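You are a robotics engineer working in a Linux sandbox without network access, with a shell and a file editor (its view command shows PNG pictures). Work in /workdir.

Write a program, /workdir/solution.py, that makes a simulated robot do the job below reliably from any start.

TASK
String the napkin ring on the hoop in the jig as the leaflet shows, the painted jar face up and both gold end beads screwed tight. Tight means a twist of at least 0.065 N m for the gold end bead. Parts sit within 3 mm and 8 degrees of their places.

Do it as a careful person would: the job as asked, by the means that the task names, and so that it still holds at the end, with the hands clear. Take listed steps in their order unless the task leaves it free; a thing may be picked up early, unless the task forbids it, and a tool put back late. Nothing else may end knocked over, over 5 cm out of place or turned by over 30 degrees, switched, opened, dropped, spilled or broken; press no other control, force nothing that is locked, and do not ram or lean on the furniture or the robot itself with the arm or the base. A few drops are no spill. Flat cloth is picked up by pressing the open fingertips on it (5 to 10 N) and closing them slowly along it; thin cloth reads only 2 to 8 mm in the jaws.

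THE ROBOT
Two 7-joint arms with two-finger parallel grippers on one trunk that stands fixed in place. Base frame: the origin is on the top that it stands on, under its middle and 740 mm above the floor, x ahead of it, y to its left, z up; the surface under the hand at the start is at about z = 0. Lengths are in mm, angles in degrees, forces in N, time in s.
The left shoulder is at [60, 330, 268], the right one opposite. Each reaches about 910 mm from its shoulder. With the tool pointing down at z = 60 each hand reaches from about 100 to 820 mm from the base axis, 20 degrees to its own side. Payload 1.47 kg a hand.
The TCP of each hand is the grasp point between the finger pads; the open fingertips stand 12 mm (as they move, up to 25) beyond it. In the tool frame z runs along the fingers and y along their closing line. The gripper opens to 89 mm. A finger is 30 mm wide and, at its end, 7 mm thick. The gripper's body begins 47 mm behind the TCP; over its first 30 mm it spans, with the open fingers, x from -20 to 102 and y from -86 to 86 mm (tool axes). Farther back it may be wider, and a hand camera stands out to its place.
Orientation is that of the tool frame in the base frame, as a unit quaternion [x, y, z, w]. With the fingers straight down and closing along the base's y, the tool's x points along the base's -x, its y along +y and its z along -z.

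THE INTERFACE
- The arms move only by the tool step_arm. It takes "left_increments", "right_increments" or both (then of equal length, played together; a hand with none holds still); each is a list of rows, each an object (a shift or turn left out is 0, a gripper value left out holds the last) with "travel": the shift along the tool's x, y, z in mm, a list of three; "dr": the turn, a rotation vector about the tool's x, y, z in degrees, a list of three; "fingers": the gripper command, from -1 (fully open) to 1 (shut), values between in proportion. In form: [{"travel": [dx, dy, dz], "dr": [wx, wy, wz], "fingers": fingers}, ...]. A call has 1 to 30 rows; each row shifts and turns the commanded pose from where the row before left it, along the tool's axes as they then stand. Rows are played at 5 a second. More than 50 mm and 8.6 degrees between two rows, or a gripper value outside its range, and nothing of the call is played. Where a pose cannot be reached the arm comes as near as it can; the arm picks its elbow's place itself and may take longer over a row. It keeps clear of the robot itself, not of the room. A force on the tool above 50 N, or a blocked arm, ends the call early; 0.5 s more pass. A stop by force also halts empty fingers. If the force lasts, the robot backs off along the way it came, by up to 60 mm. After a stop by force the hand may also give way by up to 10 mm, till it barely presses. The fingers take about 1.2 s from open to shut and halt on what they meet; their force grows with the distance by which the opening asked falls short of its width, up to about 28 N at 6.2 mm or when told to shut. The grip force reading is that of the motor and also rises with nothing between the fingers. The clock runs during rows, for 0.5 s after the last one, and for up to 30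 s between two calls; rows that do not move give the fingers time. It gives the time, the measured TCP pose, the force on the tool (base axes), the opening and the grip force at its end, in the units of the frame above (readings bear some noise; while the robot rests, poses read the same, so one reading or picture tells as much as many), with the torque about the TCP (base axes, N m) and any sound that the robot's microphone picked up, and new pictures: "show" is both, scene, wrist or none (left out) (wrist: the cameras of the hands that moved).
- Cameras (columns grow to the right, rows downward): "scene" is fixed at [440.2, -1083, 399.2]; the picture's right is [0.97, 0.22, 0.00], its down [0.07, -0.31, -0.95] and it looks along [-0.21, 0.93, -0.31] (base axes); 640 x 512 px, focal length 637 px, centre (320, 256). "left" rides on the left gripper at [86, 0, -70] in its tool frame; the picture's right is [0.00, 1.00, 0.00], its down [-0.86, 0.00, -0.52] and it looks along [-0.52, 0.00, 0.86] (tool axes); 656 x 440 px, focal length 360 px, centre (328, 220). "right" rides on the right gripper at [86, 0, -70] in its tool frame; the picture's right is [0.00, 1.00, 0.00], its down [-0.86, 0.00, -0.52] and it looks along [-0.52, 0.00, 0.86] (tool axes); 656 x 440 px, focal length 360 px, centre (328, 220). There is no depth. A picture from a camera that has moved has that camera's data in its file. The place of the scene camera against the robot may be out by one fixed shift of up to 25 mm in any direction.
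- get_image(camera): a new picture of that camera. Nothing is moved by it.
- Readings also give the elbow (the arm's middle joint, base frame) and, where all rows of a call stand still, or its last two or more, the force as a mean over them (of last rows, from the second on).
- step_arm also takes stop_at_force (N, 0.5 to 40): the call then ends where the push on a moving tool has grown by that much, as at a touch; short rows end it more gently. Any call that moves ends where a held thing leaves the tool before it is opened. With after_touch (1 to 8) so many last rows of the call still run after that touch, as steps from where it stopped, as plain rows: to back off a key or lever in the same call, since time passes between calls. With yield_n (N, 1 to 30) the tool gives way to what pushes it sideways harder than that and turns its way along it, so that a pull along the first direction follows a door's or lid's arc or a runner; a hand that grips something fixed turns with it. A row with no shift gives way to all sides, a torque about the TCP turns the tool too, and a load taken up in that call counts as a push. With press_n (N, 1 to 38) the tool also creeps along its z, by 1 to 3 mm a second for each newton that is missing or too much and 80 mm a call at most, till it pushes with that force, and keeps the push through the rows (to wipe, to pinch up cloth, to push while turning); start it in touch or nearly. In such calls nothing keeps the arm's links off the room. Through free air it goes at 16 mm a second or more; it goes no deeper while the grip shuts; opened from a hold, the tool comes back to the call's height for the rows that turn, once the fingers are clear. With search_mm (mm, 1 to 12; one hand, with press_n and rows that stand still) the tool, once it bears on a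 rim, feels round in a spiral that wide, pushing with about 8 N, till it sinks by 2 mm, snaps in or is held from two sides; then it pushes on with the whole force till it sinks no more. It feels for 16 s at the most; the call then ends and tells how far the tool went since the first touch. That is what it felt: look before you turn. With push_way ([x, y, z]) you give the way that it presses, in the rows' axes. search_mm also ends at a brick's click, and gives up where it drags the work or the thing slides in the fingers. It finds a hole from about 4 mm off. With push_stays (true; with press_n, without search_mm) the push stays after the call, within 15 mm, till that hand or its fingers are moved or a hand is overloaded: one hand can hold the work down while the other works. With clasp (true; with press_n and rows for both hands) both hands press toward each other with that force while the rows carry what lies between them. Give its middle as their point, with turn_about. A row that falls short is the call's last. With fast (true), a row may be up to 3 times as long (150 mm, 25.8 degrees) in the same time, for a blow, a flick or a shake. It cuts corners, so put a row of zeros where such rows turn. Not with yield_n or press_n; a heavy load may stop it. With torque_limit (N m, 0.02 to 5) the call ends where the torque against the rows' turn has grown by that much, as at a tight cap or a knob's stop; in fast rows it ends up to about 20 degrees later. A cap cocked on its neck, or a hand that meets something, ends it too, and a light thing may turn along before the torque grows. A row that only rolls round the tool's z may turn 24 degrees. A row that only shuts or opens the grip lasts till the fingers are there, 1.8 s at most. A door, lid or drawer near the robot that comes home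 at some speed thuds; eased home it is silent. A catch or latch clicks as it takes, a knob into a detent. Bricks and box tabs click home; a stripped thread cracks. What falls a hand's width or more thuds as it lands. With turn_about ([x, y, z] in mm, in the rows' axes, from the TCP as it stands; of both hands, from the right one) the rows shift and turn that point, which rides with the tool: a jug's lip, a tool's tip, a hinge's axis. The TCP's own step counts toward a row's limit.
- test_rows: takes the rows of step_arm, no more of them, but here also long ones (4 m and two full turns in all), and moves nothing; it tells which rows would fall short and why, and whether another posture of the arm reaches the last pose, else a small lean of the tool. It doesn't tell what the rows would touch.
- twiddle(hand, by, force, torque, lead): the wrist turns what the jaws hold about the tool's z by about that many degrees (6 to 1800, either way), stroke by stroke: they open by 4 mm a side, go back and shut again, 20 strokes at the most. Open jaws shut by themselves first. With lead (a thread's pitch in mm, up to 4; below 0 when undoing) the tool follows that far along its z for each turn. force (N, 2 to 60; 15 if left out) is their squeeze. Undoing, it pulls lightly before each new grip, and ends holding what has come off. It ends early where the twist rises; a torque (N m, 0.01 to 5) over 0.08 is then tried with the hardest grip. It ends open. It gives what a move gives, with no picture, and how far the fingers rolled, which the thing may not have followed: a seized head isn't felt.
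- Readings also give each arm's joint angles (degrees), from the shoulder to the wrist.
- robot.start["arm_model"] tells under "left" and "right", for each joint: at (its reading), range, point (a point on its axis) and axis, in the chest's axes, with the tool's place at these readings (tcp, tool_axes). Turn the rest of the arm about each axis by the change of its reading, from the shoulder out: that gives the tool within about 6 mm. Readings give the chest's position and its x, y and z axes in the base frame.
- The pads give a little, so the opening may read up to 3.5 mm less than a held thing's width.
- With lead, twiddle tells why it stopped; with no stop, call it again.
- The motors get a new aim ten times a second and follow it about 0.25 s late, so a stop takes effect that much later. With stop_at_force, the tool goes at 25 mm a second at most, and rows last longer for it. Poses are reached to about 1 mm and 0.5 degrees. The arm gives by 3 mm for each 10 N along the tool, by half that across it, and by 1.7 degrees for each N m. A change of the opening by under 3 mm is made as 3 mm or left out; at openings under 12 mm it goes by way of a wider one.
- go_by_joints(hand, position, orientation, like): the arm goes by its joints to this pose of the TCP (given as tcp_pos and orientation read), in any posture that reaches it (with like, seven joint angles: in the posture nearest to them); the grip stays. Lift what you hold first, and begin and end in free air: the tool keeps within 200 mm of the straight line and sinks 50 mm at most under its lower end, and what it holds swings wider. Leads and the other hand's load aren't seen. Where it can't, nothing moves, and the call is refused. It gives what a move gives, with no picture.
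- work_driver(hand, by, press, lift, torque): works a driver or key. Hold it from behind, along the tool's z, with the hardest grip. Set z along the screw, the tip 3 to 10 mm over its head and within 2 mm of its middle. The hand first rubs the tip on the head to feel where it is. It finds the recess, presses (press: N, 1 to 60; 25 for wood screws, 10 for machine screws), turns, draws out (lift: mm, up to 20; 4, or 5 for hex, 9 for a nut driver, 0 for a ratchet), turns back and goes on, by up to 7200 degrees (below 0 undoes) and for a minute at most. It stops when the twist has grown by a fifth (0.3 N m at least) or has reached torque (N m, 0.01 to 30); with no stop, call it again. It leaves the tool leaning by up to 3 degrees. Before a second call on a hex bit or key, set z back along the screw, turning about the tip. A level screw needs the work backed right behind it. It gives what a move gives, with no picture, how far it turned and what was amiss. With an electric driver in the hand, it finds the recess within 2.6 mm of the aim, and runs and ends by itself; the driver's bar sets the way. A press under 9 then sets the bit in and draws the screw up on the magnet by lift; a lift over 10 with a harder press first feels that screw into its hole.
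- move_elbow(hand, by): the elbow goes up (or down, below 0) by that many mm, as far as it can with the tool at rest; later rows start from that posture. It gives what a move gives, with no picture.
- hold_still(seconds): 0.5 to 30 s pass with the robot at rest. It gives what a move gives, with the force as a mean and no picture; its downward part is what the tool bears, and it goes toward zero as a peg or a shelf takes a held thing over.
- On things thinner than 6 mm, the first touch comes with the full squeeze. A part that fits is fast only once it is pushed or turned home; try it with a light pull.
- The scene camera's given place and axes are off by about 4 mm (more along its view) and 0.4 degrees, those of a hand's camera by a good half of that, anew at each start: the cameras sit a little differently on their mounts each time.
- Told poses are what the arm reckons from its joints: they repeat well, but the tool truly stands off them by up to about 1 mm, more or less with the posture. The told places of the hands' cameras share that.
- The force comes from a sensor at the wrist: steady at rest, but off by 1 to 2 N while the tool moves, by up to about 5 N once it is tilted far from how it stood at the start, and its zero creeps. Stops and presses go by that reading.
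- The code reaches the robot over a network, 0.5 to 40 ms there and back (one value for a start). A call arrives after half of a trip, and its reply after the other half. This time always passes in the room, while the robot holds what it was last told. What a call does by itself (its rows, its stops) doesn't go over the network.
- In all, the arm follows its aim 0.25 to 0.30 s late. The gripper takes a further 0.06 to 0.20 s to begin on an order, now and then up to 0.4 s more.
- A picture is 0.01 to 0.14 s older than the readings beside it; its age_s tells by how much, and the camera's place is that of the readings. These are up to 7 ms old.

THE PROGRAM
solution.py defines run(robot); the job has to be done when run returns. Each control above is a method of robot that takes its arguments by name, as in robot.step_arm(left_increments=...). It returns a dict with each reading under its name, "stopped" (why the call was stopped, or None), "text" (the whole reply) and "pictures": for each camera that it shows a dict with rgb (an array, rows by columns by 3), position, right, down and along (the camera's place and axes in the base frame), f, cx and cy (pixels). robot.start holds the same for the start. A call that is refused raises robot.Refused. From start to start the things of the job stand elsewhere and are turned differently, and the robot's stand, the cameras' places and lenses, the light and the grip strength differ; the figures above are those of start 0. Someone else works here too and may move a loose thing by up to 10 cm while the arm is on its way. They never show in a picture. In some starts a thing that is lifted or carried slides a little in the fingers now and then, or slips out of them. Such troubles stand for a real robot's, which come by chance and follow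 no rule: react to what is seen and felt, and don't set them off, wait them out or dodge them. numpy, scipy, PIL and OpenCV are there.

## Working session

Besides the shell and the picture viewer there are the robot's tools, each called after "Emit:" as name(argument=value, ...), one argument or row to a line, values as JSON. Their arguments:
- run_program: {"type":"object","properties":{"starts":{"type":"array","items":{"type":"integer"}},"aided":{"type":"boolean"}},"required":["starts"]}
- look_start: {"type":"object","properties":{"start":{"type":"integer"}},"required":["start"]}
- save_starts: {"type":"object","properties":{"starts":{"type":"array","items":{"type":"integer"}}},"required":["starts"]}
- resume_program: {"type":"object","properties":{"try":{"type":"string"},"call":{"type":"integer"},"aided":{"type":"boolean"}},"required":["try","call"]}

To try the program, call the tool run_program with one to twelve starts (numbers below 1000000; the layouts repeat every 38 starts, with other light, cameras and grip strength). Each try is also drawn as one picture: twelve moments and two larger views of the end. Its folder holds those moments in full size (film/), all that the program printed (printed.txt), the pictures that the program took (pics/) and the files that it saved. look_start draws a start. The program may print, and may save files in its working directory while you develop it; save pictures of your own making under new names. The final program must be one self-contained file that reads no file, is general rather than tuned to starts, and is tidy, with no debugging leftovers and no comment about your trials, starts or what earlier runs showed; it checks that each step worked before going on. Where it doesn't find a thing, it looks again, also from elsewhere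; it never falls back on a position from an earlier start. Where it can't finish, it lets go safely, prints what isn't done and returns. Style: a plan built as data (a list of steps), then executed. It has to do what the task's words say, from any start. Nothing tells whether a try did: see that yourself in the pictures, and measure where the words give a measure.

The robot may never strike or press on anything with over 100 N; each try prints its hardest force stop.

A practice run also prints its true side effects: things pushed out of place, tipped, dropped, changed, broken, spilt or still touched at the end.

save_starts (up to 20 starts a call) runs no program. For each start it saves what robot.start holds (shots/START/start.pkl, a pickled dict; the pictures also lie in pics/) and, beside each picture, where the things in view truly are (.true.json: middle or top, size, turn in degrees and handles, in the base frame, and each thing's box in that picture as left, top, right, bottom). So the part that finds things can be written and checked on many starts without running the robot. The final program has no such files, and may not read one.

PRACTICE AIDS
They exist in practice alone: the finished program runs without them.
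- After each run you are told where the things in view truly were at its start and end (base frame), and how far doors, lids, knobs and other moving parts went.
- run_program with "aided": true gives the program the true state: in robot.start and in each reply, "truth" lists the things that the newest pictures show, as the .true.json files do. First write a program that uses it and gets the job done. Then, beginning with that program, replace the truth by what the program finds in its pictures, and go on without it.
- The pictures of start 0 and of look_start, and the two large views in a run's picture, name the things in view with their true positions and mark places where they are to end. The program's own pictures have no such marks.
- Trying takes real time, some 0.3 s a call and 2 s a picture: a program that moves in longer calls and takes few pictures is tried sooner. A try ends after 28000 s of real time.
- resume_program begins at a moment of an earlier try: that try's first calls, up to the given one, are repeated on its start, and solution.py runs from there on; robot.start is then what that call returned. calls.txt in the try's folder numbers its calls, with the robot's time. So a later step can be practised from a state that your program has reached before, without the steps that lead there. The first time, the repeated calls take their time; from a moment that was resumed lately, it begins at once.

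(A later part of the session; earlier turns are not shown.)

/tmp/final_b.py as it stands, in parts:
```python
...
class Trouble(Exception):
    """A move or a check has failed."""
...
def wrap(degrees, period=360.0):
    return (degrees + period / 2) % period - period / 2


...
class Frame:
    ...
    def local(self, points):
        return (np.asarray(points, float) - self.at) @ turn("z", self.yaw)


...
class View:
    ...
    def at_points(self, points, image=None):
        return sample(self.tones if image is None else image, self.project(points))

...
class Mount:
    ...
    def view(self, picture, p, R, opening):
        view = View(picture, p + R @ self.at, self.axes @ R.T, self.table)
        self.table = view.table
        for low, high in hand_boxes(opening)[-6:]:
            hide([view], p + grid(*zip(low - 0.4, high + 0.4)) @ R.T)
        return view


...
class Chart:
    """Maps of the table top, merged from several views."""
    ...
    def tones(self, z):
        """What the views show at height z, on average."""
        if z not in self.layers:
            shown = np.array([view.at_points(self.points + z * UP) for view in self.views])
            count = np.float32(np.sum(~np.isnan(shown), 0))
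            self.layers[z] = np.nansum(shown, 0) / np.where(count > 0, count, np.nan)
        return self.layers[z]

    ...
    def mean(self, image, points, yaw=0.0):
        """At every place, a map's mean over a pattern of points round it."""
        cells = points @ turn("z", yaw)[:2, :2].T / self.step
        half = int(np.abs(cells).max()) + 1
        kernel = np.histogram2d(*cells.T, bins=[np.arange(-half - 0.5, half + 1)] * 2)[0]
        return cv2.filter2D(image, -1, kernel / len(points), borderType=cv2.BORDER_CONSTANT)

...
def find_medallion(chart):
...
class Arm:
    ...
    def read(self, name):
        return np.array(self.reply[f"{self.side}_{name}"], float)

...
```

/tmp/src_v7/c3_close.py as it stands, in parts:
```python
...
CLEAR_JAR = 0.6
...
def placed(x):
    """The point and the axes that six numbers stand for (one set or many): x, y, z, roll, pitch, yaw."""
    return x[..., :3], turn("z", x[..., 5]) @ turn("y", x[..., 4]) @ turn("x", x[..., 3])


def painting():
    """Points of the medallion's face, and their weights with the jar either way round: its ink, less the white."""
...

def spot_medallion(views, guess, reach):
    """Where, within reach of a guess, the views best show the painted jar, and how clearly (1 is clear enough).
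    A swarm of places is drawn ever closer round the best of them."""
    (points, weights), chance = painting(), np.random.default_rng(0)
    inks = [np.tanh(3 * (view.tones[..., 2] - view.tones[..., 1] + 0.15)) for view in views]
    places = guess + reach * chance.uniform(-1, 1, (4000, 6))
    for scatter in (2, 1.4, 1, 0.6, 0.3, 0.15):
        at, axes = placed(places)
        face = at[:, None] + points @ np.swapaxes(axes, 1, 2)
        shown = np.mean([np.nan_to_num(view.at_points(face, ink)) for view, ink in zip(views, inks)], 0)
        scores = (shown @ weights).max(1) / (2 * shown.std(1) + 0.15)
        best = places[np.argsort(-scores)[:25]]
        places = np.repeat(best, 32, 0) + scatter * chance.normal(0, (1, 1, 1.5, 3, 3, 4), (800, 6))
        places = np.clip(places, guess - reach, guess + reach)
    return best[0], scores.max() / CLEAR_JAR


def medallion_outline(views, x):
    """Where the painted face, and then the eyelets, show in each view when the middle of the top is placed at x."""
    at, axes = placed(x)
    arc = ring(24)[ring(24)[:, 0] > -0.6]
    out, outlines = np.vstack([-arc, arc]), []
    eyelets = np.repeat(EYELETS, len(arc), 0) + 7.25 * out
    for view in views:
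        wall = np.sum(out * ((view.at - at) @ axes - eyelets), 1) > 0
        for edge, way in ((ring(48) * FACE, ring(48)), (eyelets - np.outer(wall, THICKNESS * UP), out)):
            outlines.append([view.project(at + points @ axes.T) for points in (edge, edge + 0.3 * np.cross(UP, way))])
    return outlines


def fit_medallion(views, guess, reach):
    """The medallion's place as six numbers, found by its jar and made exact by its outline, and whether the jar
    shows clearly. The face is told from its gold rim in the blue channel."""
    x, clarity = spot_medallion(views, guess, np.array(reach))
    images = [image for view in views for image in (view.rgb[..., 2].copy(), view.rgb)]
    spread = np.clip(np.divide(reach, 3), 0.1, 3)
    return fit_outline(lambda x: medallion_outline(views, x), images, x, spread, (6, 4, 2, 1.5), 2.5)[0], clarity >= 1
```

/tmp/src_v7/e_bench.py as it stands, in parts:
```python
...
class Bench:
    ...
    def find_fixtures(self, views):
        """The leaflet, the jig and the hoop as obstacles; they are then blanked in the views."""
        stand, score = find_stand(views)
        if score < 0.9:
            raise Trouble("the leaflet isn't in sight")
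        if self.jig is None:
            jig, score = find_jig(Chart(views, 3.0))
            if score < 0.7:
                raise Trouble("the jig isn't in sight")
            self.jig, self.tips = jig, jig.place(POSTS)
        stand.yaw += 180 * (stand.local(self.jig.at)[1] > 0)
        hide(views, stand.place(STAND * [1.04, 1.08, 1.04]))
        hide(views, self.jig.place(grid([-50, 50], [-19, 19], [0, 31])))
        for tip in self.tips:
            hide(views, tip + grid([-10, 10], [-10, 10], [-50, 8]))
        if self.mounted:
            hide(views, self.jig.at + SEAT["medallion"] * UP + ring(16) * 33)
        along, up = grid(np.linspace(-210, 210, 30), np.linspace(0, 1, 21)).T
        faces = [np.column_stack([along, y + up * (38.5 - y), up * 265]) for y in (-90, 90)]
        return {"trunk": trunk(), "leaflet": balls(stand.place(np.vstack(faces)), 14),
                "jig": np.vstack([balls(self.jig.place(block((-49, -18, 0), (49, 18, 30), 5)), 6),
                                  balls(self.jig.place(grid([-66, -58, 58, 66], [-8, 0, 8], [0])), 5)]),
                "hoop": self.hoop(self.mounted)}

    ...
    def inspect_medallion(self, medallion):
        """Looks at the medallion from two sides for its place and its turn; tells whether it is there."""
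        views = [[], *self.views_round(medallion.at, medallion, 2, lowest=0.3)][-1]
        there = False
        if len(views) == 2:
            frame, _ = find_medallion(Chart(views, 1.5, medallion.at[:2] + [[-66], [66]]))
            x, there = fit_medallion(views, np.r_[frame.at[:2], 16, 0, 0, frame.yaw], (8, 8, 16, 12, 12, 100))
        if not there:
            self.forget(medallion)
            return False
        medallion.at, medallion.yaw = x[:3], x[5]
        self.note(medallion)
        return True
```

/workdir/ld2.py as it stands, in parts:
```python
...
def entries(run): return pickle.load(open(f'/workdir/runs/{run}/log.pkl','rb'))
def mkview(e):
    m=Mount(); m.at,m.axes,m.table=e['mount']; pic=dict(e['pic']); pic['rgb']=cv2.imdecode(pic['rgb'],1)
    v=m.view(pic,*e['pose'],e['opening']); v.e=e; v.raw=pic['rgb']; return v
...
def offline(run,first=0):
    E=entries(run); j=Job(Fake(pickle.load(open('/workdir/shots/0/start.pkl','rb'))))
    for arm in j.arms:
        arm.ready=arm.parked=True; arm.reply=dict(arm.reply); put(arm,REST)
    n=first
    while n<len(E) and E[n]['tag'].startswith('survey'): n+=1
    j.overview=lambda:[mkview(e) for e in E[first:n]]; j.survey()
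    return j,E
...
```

View /tmp/a.png

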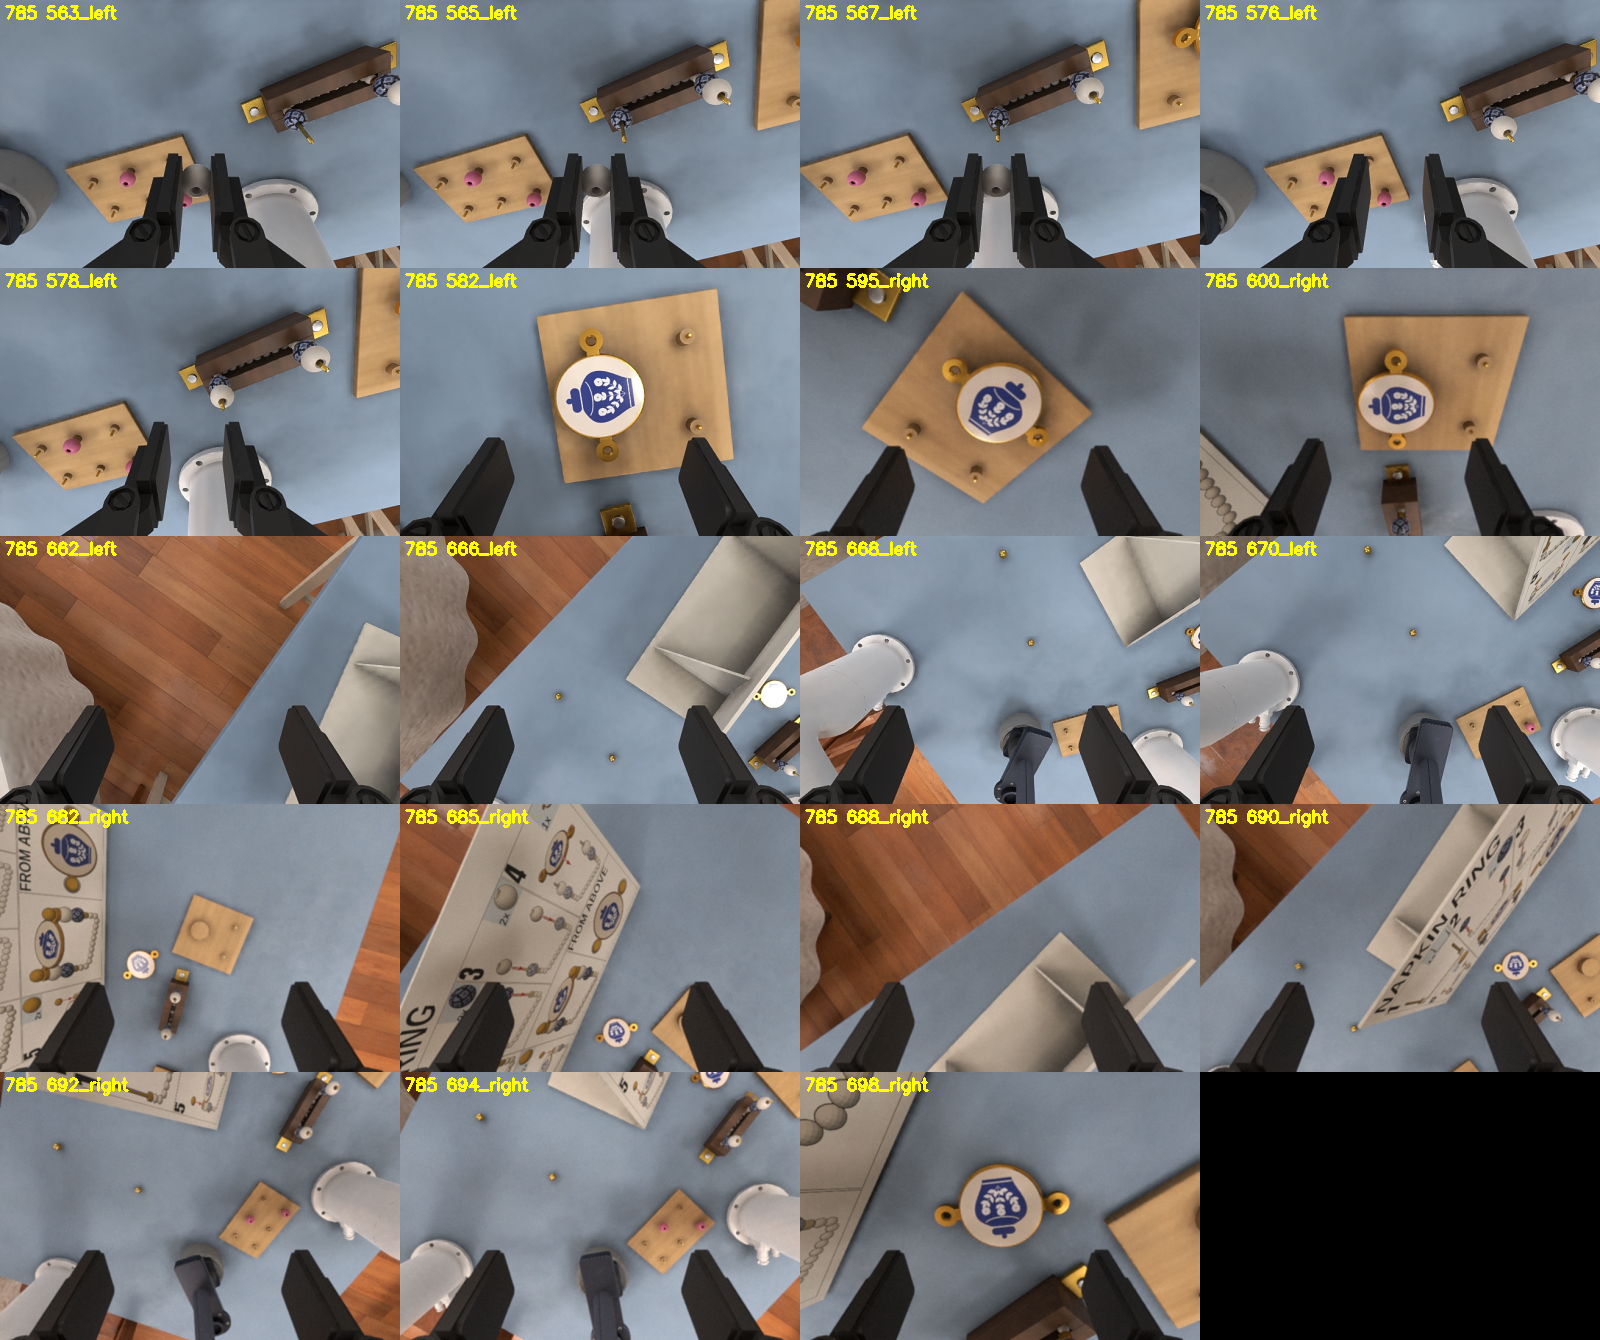

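View /tmp/b.png

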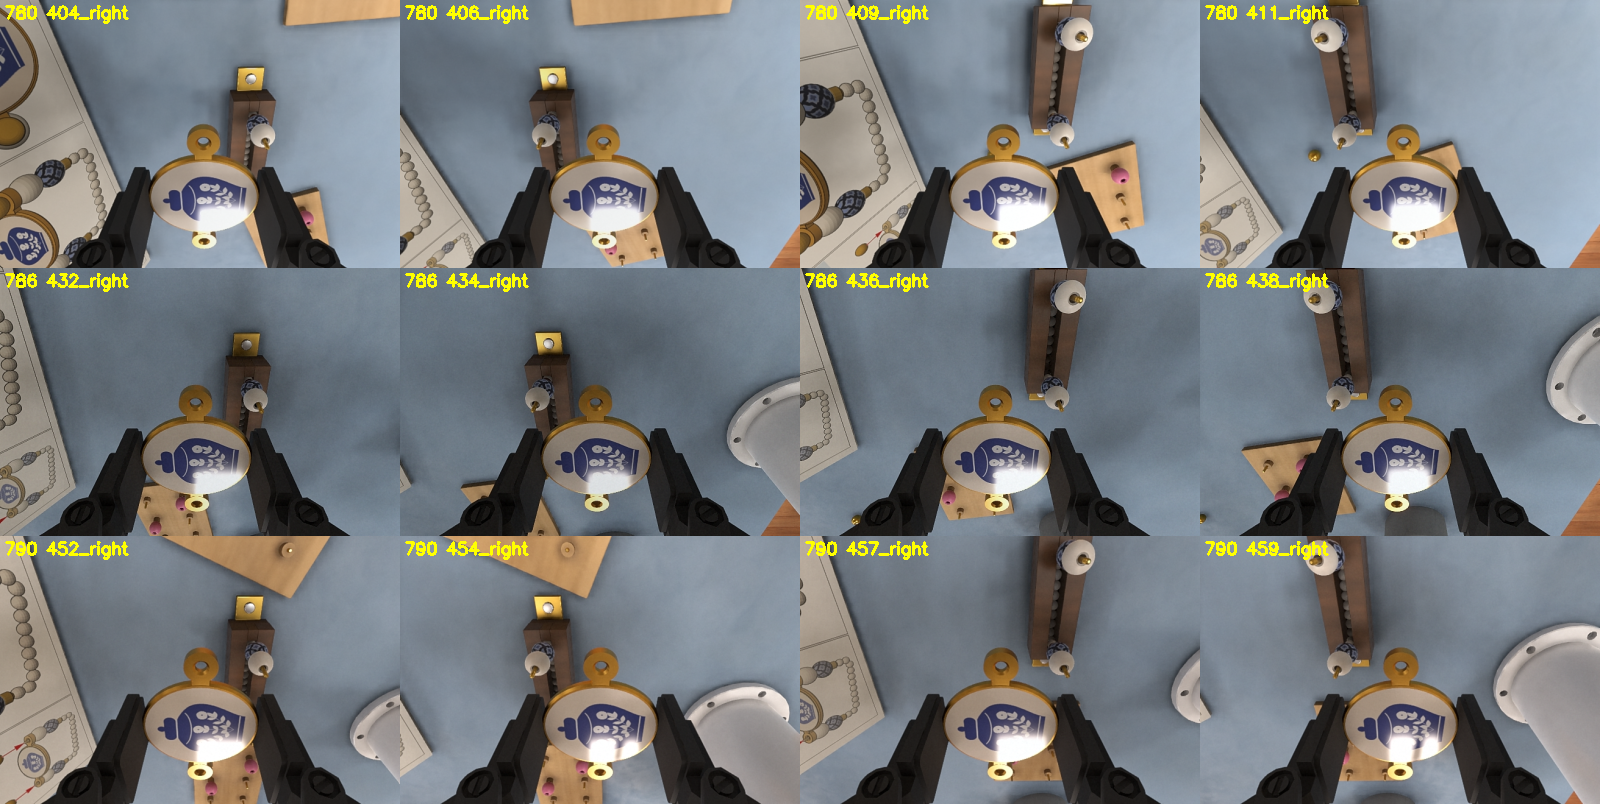

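```bash
cd /workdir && cat t_f.py && cat ld3.py && sed -n 1,107p src/z_dev.py; python - <<'EOF'
import glob,os,re
L={}
for p in sorted(glob.glob('/workdir/runs/*/log.pkl')):
    r=p.split('/')[-2]; n=int(r[:3]); s=int(r.split('start')[1])
    if n>=19: L.setdefault(s%38,[]).append(r)
for k in range(38): print(k,L.get(k))
EOF
nproc
```

```text
exec(open('t_d.py').read().split('def old_fit')[0])
def tr(es):
    for e in es:
        for t in e['truth'] or []:
            if t['name']=='jar medallion': return np.r_[t['centre'][:2],t['centre'][2]+2.2,0,0,t['yaw']],t['tilt']
    return None,None
allv={}
def add(k,x,T,R,there):
    v=np.r_[(x-T)[:3]@R,x[3:5],wrap(x[5]-T[5],180),there]; allv.setdefault(k,[]).append(v)
    if not there or np.abs(v[:3]).max()>2.2 or abs(v[5])>1.5 or abs(x[4])>3.5: print(k,run,es[0]['i'],v,T)
for run,E in M.items():
    i=0
    while i<len(E):
        tag=E[i]['tag']; two=tag[:6] in('inspec','on_hoo','find_p'); es=E[i:i+1+two]; i+=1+two
        if tag.startswith('find_post') and 'medallion' in tag: continue
        T,tl=tr(es)
        if T is None: continue
        V=[mkview(e) for e in es]; p,R=es[0]['pose']
        if tag.startswith('inspect'):
            frame,_=find_medallion(Chart(V,1.5,T[:2]+[[-66],[66]]))
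            x,ok=fit_medallion(V,np.r_[frame.at[:2],16,0,0,frame.yaw],(8,8,16,12,12,100)); add('insp',x,T,np.eye(3),ok); last=x
        elif tag.startswith('take'):
            x,ok=fit_medallion(V,last*[1,1,1,0,0,1],(8,8,1,6,6,20)); add('sight',x,T,R,ok)
        elif tag.startswith('mount'):
            G=np.r_[p+R[:,2]*11.4,0,0,heading(R[:,0])]
            x,ok=fit_medallion(V,G,(1,1,9,7,25,50)); add('mount',x,T,R,ok)
        elif T[2]>60:
            G=np.r_[T[:2]+[1.5,-1],74.8,0,0,T[5]+1]
            if tag.startswith('on_hoop'): x,ok=fit_medallion(V,G,(8,8,12,8,5,20)); add('hoop',x,T,np.eye(3),ok)
            else: x,ok=fit_medallion(V,G,(8,8,0,3,1,10)); add('gold',x,T,R,ok)
for k,v in allv.items(): print(k,len(v),'\n  mean',np.mean(v,0),'\n  sd  ',np.std(v,0),'\n  min ',np.min(v,0),'\n  max ',np.max(v,0))
exec(open('/workdir/ld2.py').read())
import json
from PIL import Image
def final_run(run):
    S=int(run.split('start')[1]); st=pickle.load(open(f'/workdir/shots/{S}/start.pkl','rb')); off={}
    for side in('left','right'):
        pic=st['pictures'][side]; p=np.array(st[side+'_tcp_pos']); R=Rotation.from_quat(st[side+'_orientation']).as_matrix()
        off[side]=((np.array(pic['position'])-p)@R, np.array([pic['right'],pic['down'],pic['along']])@R)
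    E=[]
    for f in sorted(glob.glob(f'/workdir/runs/{run}/pics/*.json'),key=lambda f:int(os.path.basename(f).split('_')[0])):
        n,side=os.path.basename(f)[:-5].split('_')
        if int(n)==0 or side=='scene': continue
        j=json.load(open(f)); A=np.array([j['right'],j['down'],j['along']]); R=A.T@off[side][1]; U,_,V=np.linalg.svd(R); R=U@V
        p=np.array(j['position'])-R@off[side][0]
        j['rgb']=cv2.imencode('.png',np.array(Image.open(f[:-4]+'png').convert('RGB')))[1]
        E.append(dict(n=int(n),side=side,pic=j,pose=(p,R),opening=OPEN,tag=''))
    for side in('left','right'):
        m=Mount(); es=[e for e in E if e['side']==side]; P=[dict(e['pic'],rgb=cv2.imdecode(e['pic']['rgb'],1)) for e in es[:6]]
        assert m.calibrate(P)
        for p,e in zip(P,es): m.view(p,*e['pose'],OPEN)
        for e in es: e['mount']=(m.at,m.axes,m.table)
    truth={}
    for f in glob.glob(f'/workdir/shots/{S}/pics/*.true.json'):
        T=json.load(open(f)); T=T if isinstance(T,list) else T.get('things',T)
        for t in T:
            if 'medallion' in t['name'] and 'board' not in t['name']: truth=t
    return E,truth


import pickle, time, traceback, functools
np.set_printoptions(suppress=True,linewidth=220,precision=2)
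LOG=[]; LAST=[{}]; MOVES=[]; TAG=['']; TRUTH=[[]]; OUT=open('dev.txt','w'); DEPTH=[0]; NOW=[0]; CALLS=[0]
def say(*a): print('%5.0f #%d'%(NOW[0],CALLS[0]),' '*DEPTH[0],*a,file=OUT,flush=True)
def brief(x):
    if isinstance(x,Part): return f"{x.kind}{x.at.round(1)}"+('' if x.hole is None else f" tilt {tilt(x.kind,x.hole):.0f} az {heading(x.hole):.0f}")+(f" yaw {x.yaw:.1f}" if x.yaw else '')
    if isinstance(x,Hold): return f"Hold({brief(x.part)} {x.arm.side} {brief(x.R)} at{x.at.round(1)} then {x.lean} {'direct' if x.goal is not None else 'RESTAGE'})"
    if isinstance(x,Arm): return x.side
    if isinstance(x,View): return f"v{x.n}"
    if isinstance(x,np.ndarray) and x.shape==(3,3): return f"y{heading(np.cross(x[:,1],UP)):.0f}/l{np.degrees(np.arctan2(x[2,0],-x[2,2])):.0f}"
    if isinstance(x,np.ndarray): return str(x) if x.size<8 else '..'
    if isinstance(x,(list,tuple)): return '('+' '.join(map(brief,x))+')' if len(x)<9 else '..'
    if isinstance(x,(float,np.floating)): return '%.2f'%x
    if isinstance(x,Bench): return ''
    return str(x)
def _picture(self):
    r=self.robot.get_image(camera=self.side); pic=r['pictures'][self.side]
    small=dict(pic); small['rgb']=cv2.imencode('.png',pic['rgb'])[1]
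    LOG.append(dict(tag=TAG[0],side=self.side,pic=small,pose=self.pose(),opening=self.opening(),truth=r.get('truth'),mount=self.mount,t=self.reply['t']))
    TRUTH[0]=r.get('truth') or []
    return pic
Arm.picture=_picture
_look=Arm.look
def look(self):
    v=_look(self); v.n=len(LOG)-1; return v
Arm.look=look
def near_truth(p,k=1):
    T=sorted(TRUTH[0],key=lambda t:norm(np.subtract(t['centre'],p)))[:k]
    return ' TRUE '+'; '.join(f"{t['name'][:9]} {[int(c) for c in t['centre']]} y{t['yaw']:.0f} t{t['tilt']}" for t in T) if T else ''
def trace(owner,name,enter=False,extra=None,quiet=False):
    f=owner[name] if isinstance(owner,dict) else getattr(owner,name)
    @functools.wraps(f)
    def g(*a,**k):
        if HUSH[0]: return f(*a,**k)
        args=' '.join(map(brief,a))
        if enter: say('>',name,args); old=TAG[0]; TAG[0]=name+' '+args
        DEPTH[0]+=enter; HUSH[0]+=quiet
        try: r=f(*a,**k)
        except Trouble as e:
            say('!!',name,e); raise
        finally:
            DEPTH[0]-=enter; HUSH[0]-=quiet
            if enter: TAG[0]=old
        if not enter or r is not None or extra: say('<' if enter else '=',name,'' if enter or quiet else args,'->',brief(r) if name!='surface' else '',extra(r,*a) if extra else '')
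        return r
    if isinstance(owner,dict): owner[name]=g
    else: setattr(owner,name,g)
HUSH=[0]; G=globals()
def state(r,arm,*a): return f"p{arm.pose()[0]} F{arm.read('wrist_force')} Mz{arm.read('moment')[2]:.3f} w{arm.opening()} {arm.reply['stopped'] or ''}"
for n in ('spot_ball','fit_ball','spot_post'): trace(G,n)
trace(G,'fit_medallion',extra=lambda r,*a:near_truth(r[0][:3]))
trace(G,'find_hole',quiet=True,extra=lambda r,s,k:f"tilt {tilt(k,r[0]):.0f}")
_surface=surface
def surface(*a):
    HUSH[0]+=1
    try: return _surface(*a)
    finally: HUSH[0]-=1
trace(Arm,'feel',extra=state); trace(Arm,'weight'); trace(Arm,'swing',extra=lambda r,arm,*a:brief(arm.pose()[1])+' '+state(r,arm))
trace(Job,'survey',True,extra=lambda r,j:' | '.join(brief(p) for p in j.parts)+f" jig {j.jig}")
trace(Job,'inspect',True,extra=lambda r,j,b:brief(b)+near_truth(b.at))
trace(Job,'inspect_medallion',True)
trace(Job,'take',True,extra=lambda r,j,h:state(r,h.arm)+f" at{h.at}")
trace(Job,'find_post',True,extra=lambda r,*a:near_truth(r,0))
trace(Job,'threaded',True,extra=lambda r,j,k,p:near_truth(np.r_[j.tips[p][:2],SEAT[k]])+near_truth(j.jig.at+46*UP))
for n in ('put_down','set_out','thread','mount','on_hoop','tighten','lower','get_ready','capped','stand_back'): trace(Job,n,True)
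for s in PLAN:
    s.action=getattr(Job,s.action.__name__); s.check=s.check and getattr(Job,s.check.__name__)
_leg=Arm.leg
def leg(s,q):
    q0=s.joints(); r=_leg(s,q); d=np.abs(s.joints()-q).max()
    if not r and np.abs(s.joints()-q0).max()>0.5: say('   ## DEVIATED',s.side,q0.round(),'->',q.round(),'got',s.joints().round())
    return r
Arm.leg=leg
_route=Arm.route
def route(s,g):
    t=time.process_time()
    try: return _route(s,g)
    except Trouble as e: p,R=s.kinematics.forward(g); say('   ## NOWAY',e,s.side,s.joints().round(),'->',g.round(),p.round(),brief(R)); raise
Arm.route=route
class Spy:
    def __init__(s,r): s.r=r
    def __getattr__(s,n):
        f=getattr(s.r,n)
        if n in('start','Refused'): return f
        def g(**k):
            try: r=f(**k)
            except s.r.Refused as e:
                say('   ## REFUSED',k.get('hand'),np.round(LAST[0].get(str(k.get('hand'))+'_joint angles',0)),'->',np.round(k.get('like',0)),np.round(k.get('position',0)),'w',LAST[0].get(str(k.get('hand'))+'_gripper_width'),str(e)[:60]); raise
            CALLS[0]+=1; NOW[0]=r.get('t',NOW[0])
            if 'left_joint angles' in r: LAST[0]=r
            if n=='go_by_joints': MOVES.append((NOW[0],k,{x:r[x] for x in r if 'joint' in x or 'width' in x}))
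            odd=[l for l in r['text'].split('\n') if any(w in l.lower() for w in('sound','heard','thud','crack','short','leaves','left the','click'))]
            if odd or (r.get('stopped') and not k.get('stop_at_force') and not k.get('torque_limit')): say('   ##',n,r.get('stopped'),odd)
            return r
        return g
_run=run
def run(robot):
    t0=time.time()
    import threading,os; w=threading.Timer(3600,lambda:os._exit(3)); w.daemon=True; w.start()
    try: _run(Spy(robot))
    except Exception: say(traceback.format_exc()); raise
    finally:
        say('END cpu %.0f real %.0f pics %d'%(time.process_time(),time.time()-t0,len(LOG)))
        for e in LOG: m=e['mount']; e['mount']=(m.at,m.axes,m.table)
        pickle.dump(LOG,open('log.pkl','wb')); pickle.dump(MOVES,open('moves.pkl','wb'))
0 ['020_start0', '041_start380']
1 ['038_start1']
2 ['019_start2', '020_start2', '041_start382']
3 ['022_start41', '029_start41']
4 ['022_start42', '029_start42', '035_start42', '038_start42']
5 None
6 ['038_start6']
7 None
8 None
9 ['038_start9']
10 None
11 ['022_start49', '026_start49', '027_start49', '029_start49']
12 ['029_start50']
13 None
14 ['020_start14']
15 ['022_start53']
16 ['038_start16']
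17 ['038_start17']
18 ['022_start56', '029_start56']
19 ['038_start19']
20 ['022_start58', '025_start58', '026_start58', '027_start58']
21 ['041_start401']
22 None
23 ['035_start23']
24 None
25 ['029_start63', '041_start63']
26 ['038_start26']
27 ['022_start65']
28 None
29 ['035_start29']
30 ['022_start68', '029_start68', '035_start68']
31 ['038_start31']
32 None
33 ['029_start71']
34 ['035_start34']
35 ['035_start35', '038_start35']
36 ['035_start36']
37 ['035_start37']
2
```

```bash
cd /workdir && head -12 t_d.py && python - <<'EOF'
import re
p='/workdir/src/c3_close.py'; s=open(p).read()
old=s[s.index('def spot_medallion'):s.index('def medallion_outline')]
new='''def jar_scores(views, places):
    """How well the views show the painted jar at places of the medallion: with its lid along y, and the other way."""
    (points, weights), (at, axes) = painting(), placed(places)
    face = at[:, None] + points @ np.swapaxes(axes, 1, 2)
    inks = [np.tanh(3 * (view.tones[..., 2] - view.tones[..., 1] + 0.15)) for view in views]
    shown = np.mean([np.nan_to_num(view.at_points(face, ink)) for view, ink in zip(views, inks)], 0)
    return shown @ weights / (2 * shown.std(1, keepdims=True) + 0.15)


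def spot_medallion(views, guess, reach):
    """Where, within reach of a guess, the views best show the painted jar, and how clearly (1 is clear enough).
    A swarm of places is drawn ever closer round the best of them."""
    chance = np.random.default_rng(0)
    places = guess + reach * chance.uniform(-1, 1, (4000, 6))
    for scatter in (2, 1.4, 1, 0.6, 0.3, 0.15):
        scores = jar_scores(views, places).max(1)
        best = places[np.argsort(-scores)[:25]]
        places = np.repeat(best, 32, 0) + scatter * chance.normal(0, (1, 1, 1.5, 3, 3, 4), (800, 6))
        places = np.clip(places, guess - reach, guess + reach)
    return best[0], scores.max() / CLEAR_JAR


'''
open(p,'w').write(s.replace(old,new))
EOF
cat > t_lid.py <<'EOF'
exec(open('/workdir/ld2.py').read())
out=[]
for p in sorted(glob.glob('/workdir/runs/*/log.pkl')):
    run=p.split('/')[-2]
    if int(run[:3])<19: continue
    try: E=entries(run)
    except Exception as e: print(run,e); continue
    E=[e for e in E if isinstance(e,dict) and str(e.get('tag','')).startswith('inspect_medallion')]
    for es in zip(E[::2],E[1::2]):
        T=[t for e in es for t in e['truth'] or [] if t['name']=='jar medallion']
        if not T: continue
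        t=T[0]; V=[mkview(e) for e in es]
        frame,_=find_medallion(Chart(V,1.5,np.array(t['centre'][:2])+[[-66],[66]]))
        x,ok=fit_medallion(V,np.r_[frame.at[:2],16,0,0,frame.yaw],(8,8,16,12,12,100))
        sc=jar_scores(V,x[None])[0]; yaw=x[5]+180*np.argmax(sc)
        out.append((wrap(yaw-t['yaw']),abs(sc[0]-sc[1]),sc.max())); print(run,ok,np.round(out[-1],2),t['centre'],flush=True)
out=np.array(out); print(len(out),np.abs(out[:,0]).max(),out[:,1].min())
EOF
timeout 500 python t_lid.py
```

```text
exec(open('ld3.py').read())
M=pickle.load(open('/tmp/meds.pkl','rb'))
def old_fit(views, guess, spread, changes):
    def fit(start, reaches):
        return fit_outline(lambda x: medallion_outline(views, x), [view.rgb for view in views], start, spread, reaches, 2.5)
    best, _ = max((fit(guess + change, (7, 4, 2)) for change in changes), key=lambda found: found[1])
    return fit(best, (2, 1.5))
def tr(es):
    for e in es:
        for t in e['truth'] or []:
            if t['name']=='jar medallion': return np.r_[t['centre'][:2],t['centre'][2]+2.2,0,0,t['yaw']],t['tilt']
    return None,None
019_start2 True [-0.61  0.47  0.86] [551.0, -150.0, 22.0]
020_start0 True [-0.25  0.48  0.87] [436.0, -409.0, 22.0]
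020_start14 True [-0.17  0.49  0.88] [595.0, -59.0, 22.0]
020_start2 True [-0.36  0.48  0.86] [551.0, -150.0, 22.0]
022_start53 True [-0.07  0.47  0.87] [329.0, 143.0, 22.0]
022_start56 True [0.28 0.52 0.9 ] [470.0, -252.0, 22.0]
022_start58 True [0.11 0.46 0.86] [369.0, 135.0, 22.0]
022_start65 True [-0.56  0.49  0.89] [259.0, -266.0, 22.0]
029_start41 True [0.34 0.48 0.87] [398.0, 38.0, 22.0]
029_start42 True [0.27 0.53 0.89] [135.0, -141.0, 22.0]
029_start49 True [-0.32  0.49  0.89] [405.0, -373.0, 22.0]
029_start49 True [-0.27  0.48  0.89] [336.0, -193.0, 2.0]
029_start50 True [-0.14  0.51  0.9 ] [345.0, 41.0, 22.0]
029_start50 True [-0.15  0.52  0.9 ] [345.0, 41.0, 22.0]
029_start56 True [0.15 0.52 0.89] [470.0, -252.0, 22.0]
029_start63 True [0.24 0.45 0.88] [339.0, -398.0, 22.0]
029_start63 True [0.02 0.52 0.91] [337.0, 168.0, 2.0]
029_start71 True [0.4  0.48 0.9 ] [427.0, -419.0, 22.0]
035_start23 True [-0.56  0.49  0.88] [324.0, 105.0, 22.0]
035_start23 True [-0.02  0.5   0.9 ] [478.0, 240.0, 2.0]
035_start29 True [0.63 0.45 0.86] [434.0, 173.0, 22.0]
035_start29 True [0.1  0.48 0.88] [227.0, -84.0, 2.0]
035_start34 True [0.53 0.51 0.9 ] [455.0, -420.0, 22.0]
035_start36 True [-0.38  0.52  0.9 ] [441.0, -325.0, 22.0]
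035_start37 True [-0.55  0.53  0.9 ] [419.0, -384.0, 22.0]
035_start68 True [-0.55  0.41  0.85] [401.0, -342.0, 22.0]
038_start1 True [-0.09  0.49  0.88] [209.0, 23.0, 22.0]
038_start16 True [-0.09  0.48  0.89] [128.0, 100.0, 22.0]
038_start17 True [0.14 0.43 0.86] [624.0, -116.0, 22.0]
038_start19 True [0.24 0.54 0.91] [397.0, -326.0, 22.0]
038_start26 True [0.24 0.44 0.85] [445.0, -289.0, 22.0]
038_start31 True [-0.42  0.5   0.89] [365.0, 156.0, 22.0]
038_start35 True [-0.66  0.5   0.9 ] [411.0, -318.0, 22.0]
038_start42 True [-0.06  0.49  0.87] [135.0, -141.0, 22.0]
038_start6 True [0.32 0.48 0.89] [357.0, 108.0, 22.0]
038_start9 True [0.01 0.53 0.9 ] [695.0, -58.0, 22.0]
041_start380 True [-0.3   0.52  0.9 ] [436.0, -409.0, 22.0]
041_start382 True [0.21 0.48 0.87] [551.0, -150.0, 22.0]
041_start401 True [0.32 0.46 0.87] [593.0, -82.0, 22.0]
39 0.6633834144342927 0.4104372133212099
```

```bash
cd /workdir && python - <<'EOF'
p='/workdir/src/e_bench.py'; s=open(p).read()
s=s.replace('''                raise Trouble("the jig isn't in sight")
''','''                raise Trouble("the jig isn't in sight")
            jig.yaw += 180 * (jig.local(stand.at)[1] < 0)  # its y points to the leaflet, as the jar's lid is to
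''')
s=s.replace('''        medallion.at, medallion.yaw = x[:3], x[5]
''','''        medallion.at, medallion.yaw = x[:3], x[5] + 180 * np.argmax(jar_scores(views, x[None]))
''')
open(p,'w').write(s)
EOF
cat > t_flip0.py <<'EOF'
exec(open('/workdir/ld2.py').read())
runs=['041_start380','038_start1','041_start382','029_start41','038_start42','038_start6','038_start9','029_start49','029_start50','020_start14','022_start53','038_start16','038_start17','029_start56','038_start19','027_start58','041_start401','035_start23','041_start63','038_start26','022_start65','035_start29','035_start68','038_start31','029_start71','035_start34','038_start35','035_start36','035_start37']
out={}
for run in runs[int(sys.argv[1])::2]:
    j,E=offline(run)
    T={t['name']:t for e in E[:12] for t in e['truth'] or []}
    print(run,j.jig,T['brass hoop']['yaw'],wrap(j.jig.yaw-T['brass hoop']['yaw']),flush=True)
    out[run]=dict(jig=(j.jig.at,j.jig.yaw),tips=j.tips,ground=j.ground,things={k:v for k,v in j.room.things.items() if isinstance(k,str)},
        others=[(p.kind,p.at) for p in j.room.things if isinstance(p,Part) and p.kind in('pink','gold')],med=T['jar medallion'])
pickle.dump(out,open(f'/tmp/lay{sys.argv[1]}.pkl','wb'))
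EOF
export OMP_NUM_THREADS=1 OPENBLAS_NUM_THREADS=1; timeout 560 python t_flip0.py 0 > /tmp/f0.txt 2>&1 & timeout 560 python t_flip0.py 1 > /tmp/f1.txt 2>&1; wait; cat /tmp/f0.txt /tmp/f1.txt
```

```text
041_start380 Frame(at=array([ 309., -210.,    0.]), yaw=np.float64(314.4)) -45.0 -0.6000000000000227
041_start382 Frame(at=array([462., -78.,   0.]), yaw=np.float64(0.0)) 0.0 0.0
038_start42 Frame(at=array([219.,  36.,   0.]), yaw=np.float64(270.0)) -90.0 0.0
038_start9 Frame(at=array([465., -81.,   0.]), yaw=np.float64(0.0)) 0.0 0.0
029_start50 Frame(at=array([534.,  78.,   0.]), yaw=np.float64(178.8)) 180.0 -1.1999999999999886
022_start53 Frame(at=array([534.,  78.,   0.]), yaw=np.float64(178.8)) 180.0 -1.1999999999999886
038_start17 Frame(at=array([465., -81.,   0.]), yaw=np.float64(0.0)) 0.0 0.0
038_start19 Frame(at=array([ 270., -174.,    0.]), yaw=np.float64(315.6)) -45.0 0.6000000000000227
041_start401 Frame(at=array([414., -81.,   0.]), yaw=np.float64(-1.2000000000000002)) 0.0 -1.1999999999999886
041_start63 Frame(at=array([ 237., -282.,    0.]), yaw=np.float64(314.4)) -45.0 -0.6000000000000227
022_start65 Frame(at=array([219., -66.,   0.]), yaw=np.float64(270.0)) -90.0 0.0
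035_start68 Frame(at=array([ 273., -243.,    0.]), yaw=np.float64(314.4)) -45.0 -0.6000000000000227
029_start71 Frame(at=array([ 273., -246.,    0.]), yaw=np.float64(314.4)) -45.0 -0.6000000000000227
038_start35 Frame(at=array([ 273., -243.,    0.]), yaw=np.float64(314.4)) -45.0 -0.6000000000000227
035_start37 Frame(at=array([ 273., -243.,    0.]), yaw=np.float64(315.6)) -45.0 0.6000000000000227
038_start1 Frame(at=array([432.,  81.,   0.]), yaw=np.float64(180.0)) 180.0 0.0
029_start41 Frame(at=array([534.,  81.,   0.]), yaw=np.float64(180.0)) 180.0 0.0
038_start6 Frame(at=array([534.,  81.,   0.]), yaw=np.float64(180.0)) 180.0 0.0
029_start49 Frame(at=array([ 237., -279.,    0.]), yaw=np.float64(316.8)) -45.0 1.7999999999999545
020_start14 Frame(at=array([465., -78.,   0.]), yaw=np.float64(1.1999999999999997)) 0.0 1.1999999999999886
038_start16 Frame(at=array([252., 225.,   0.]), yaw=np.float64(224.4)) -135.0 -0.6000000000000227
029_start56 Frame(at=array([ 309., -210.,    0.]), yaw=np.float64(314.4)) -45.0 -0.6000000000000227
027_start58 Frame(at=array([534.,  78.,   0.]), yaw=np.float64(178.8)) 180.0 -1.1999999999999886
035_start23 Frame(at=array([537.,  78.,   0.]), yaw=np.float64(178.8)) 180.0 -1.1999999999999886
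038_start26 Frame(at=array([ 273., -171.,    0.]), yaw=np.float64(315.6)) -45.0 0.6000000000000227
035_start29 Frame(at=array([534.,  81.,   0.]), yaw=np.float64(180.0)) 180.0 0.0
038_start31 Frame(at=array([534.,  78.,   0.]), yaw=np.float64(180.0)) 180.0 0.0
035_start34 Frame(at=array([ 270., -243.,    0.]), yaw=np.float64(315.6)) -45.0 0.6000000000000227
035_start36 Frame(at=array([ 273., -246.,    0.]), yaw=np.float64(314.4)) -45.0 -0.6000000000000227
```

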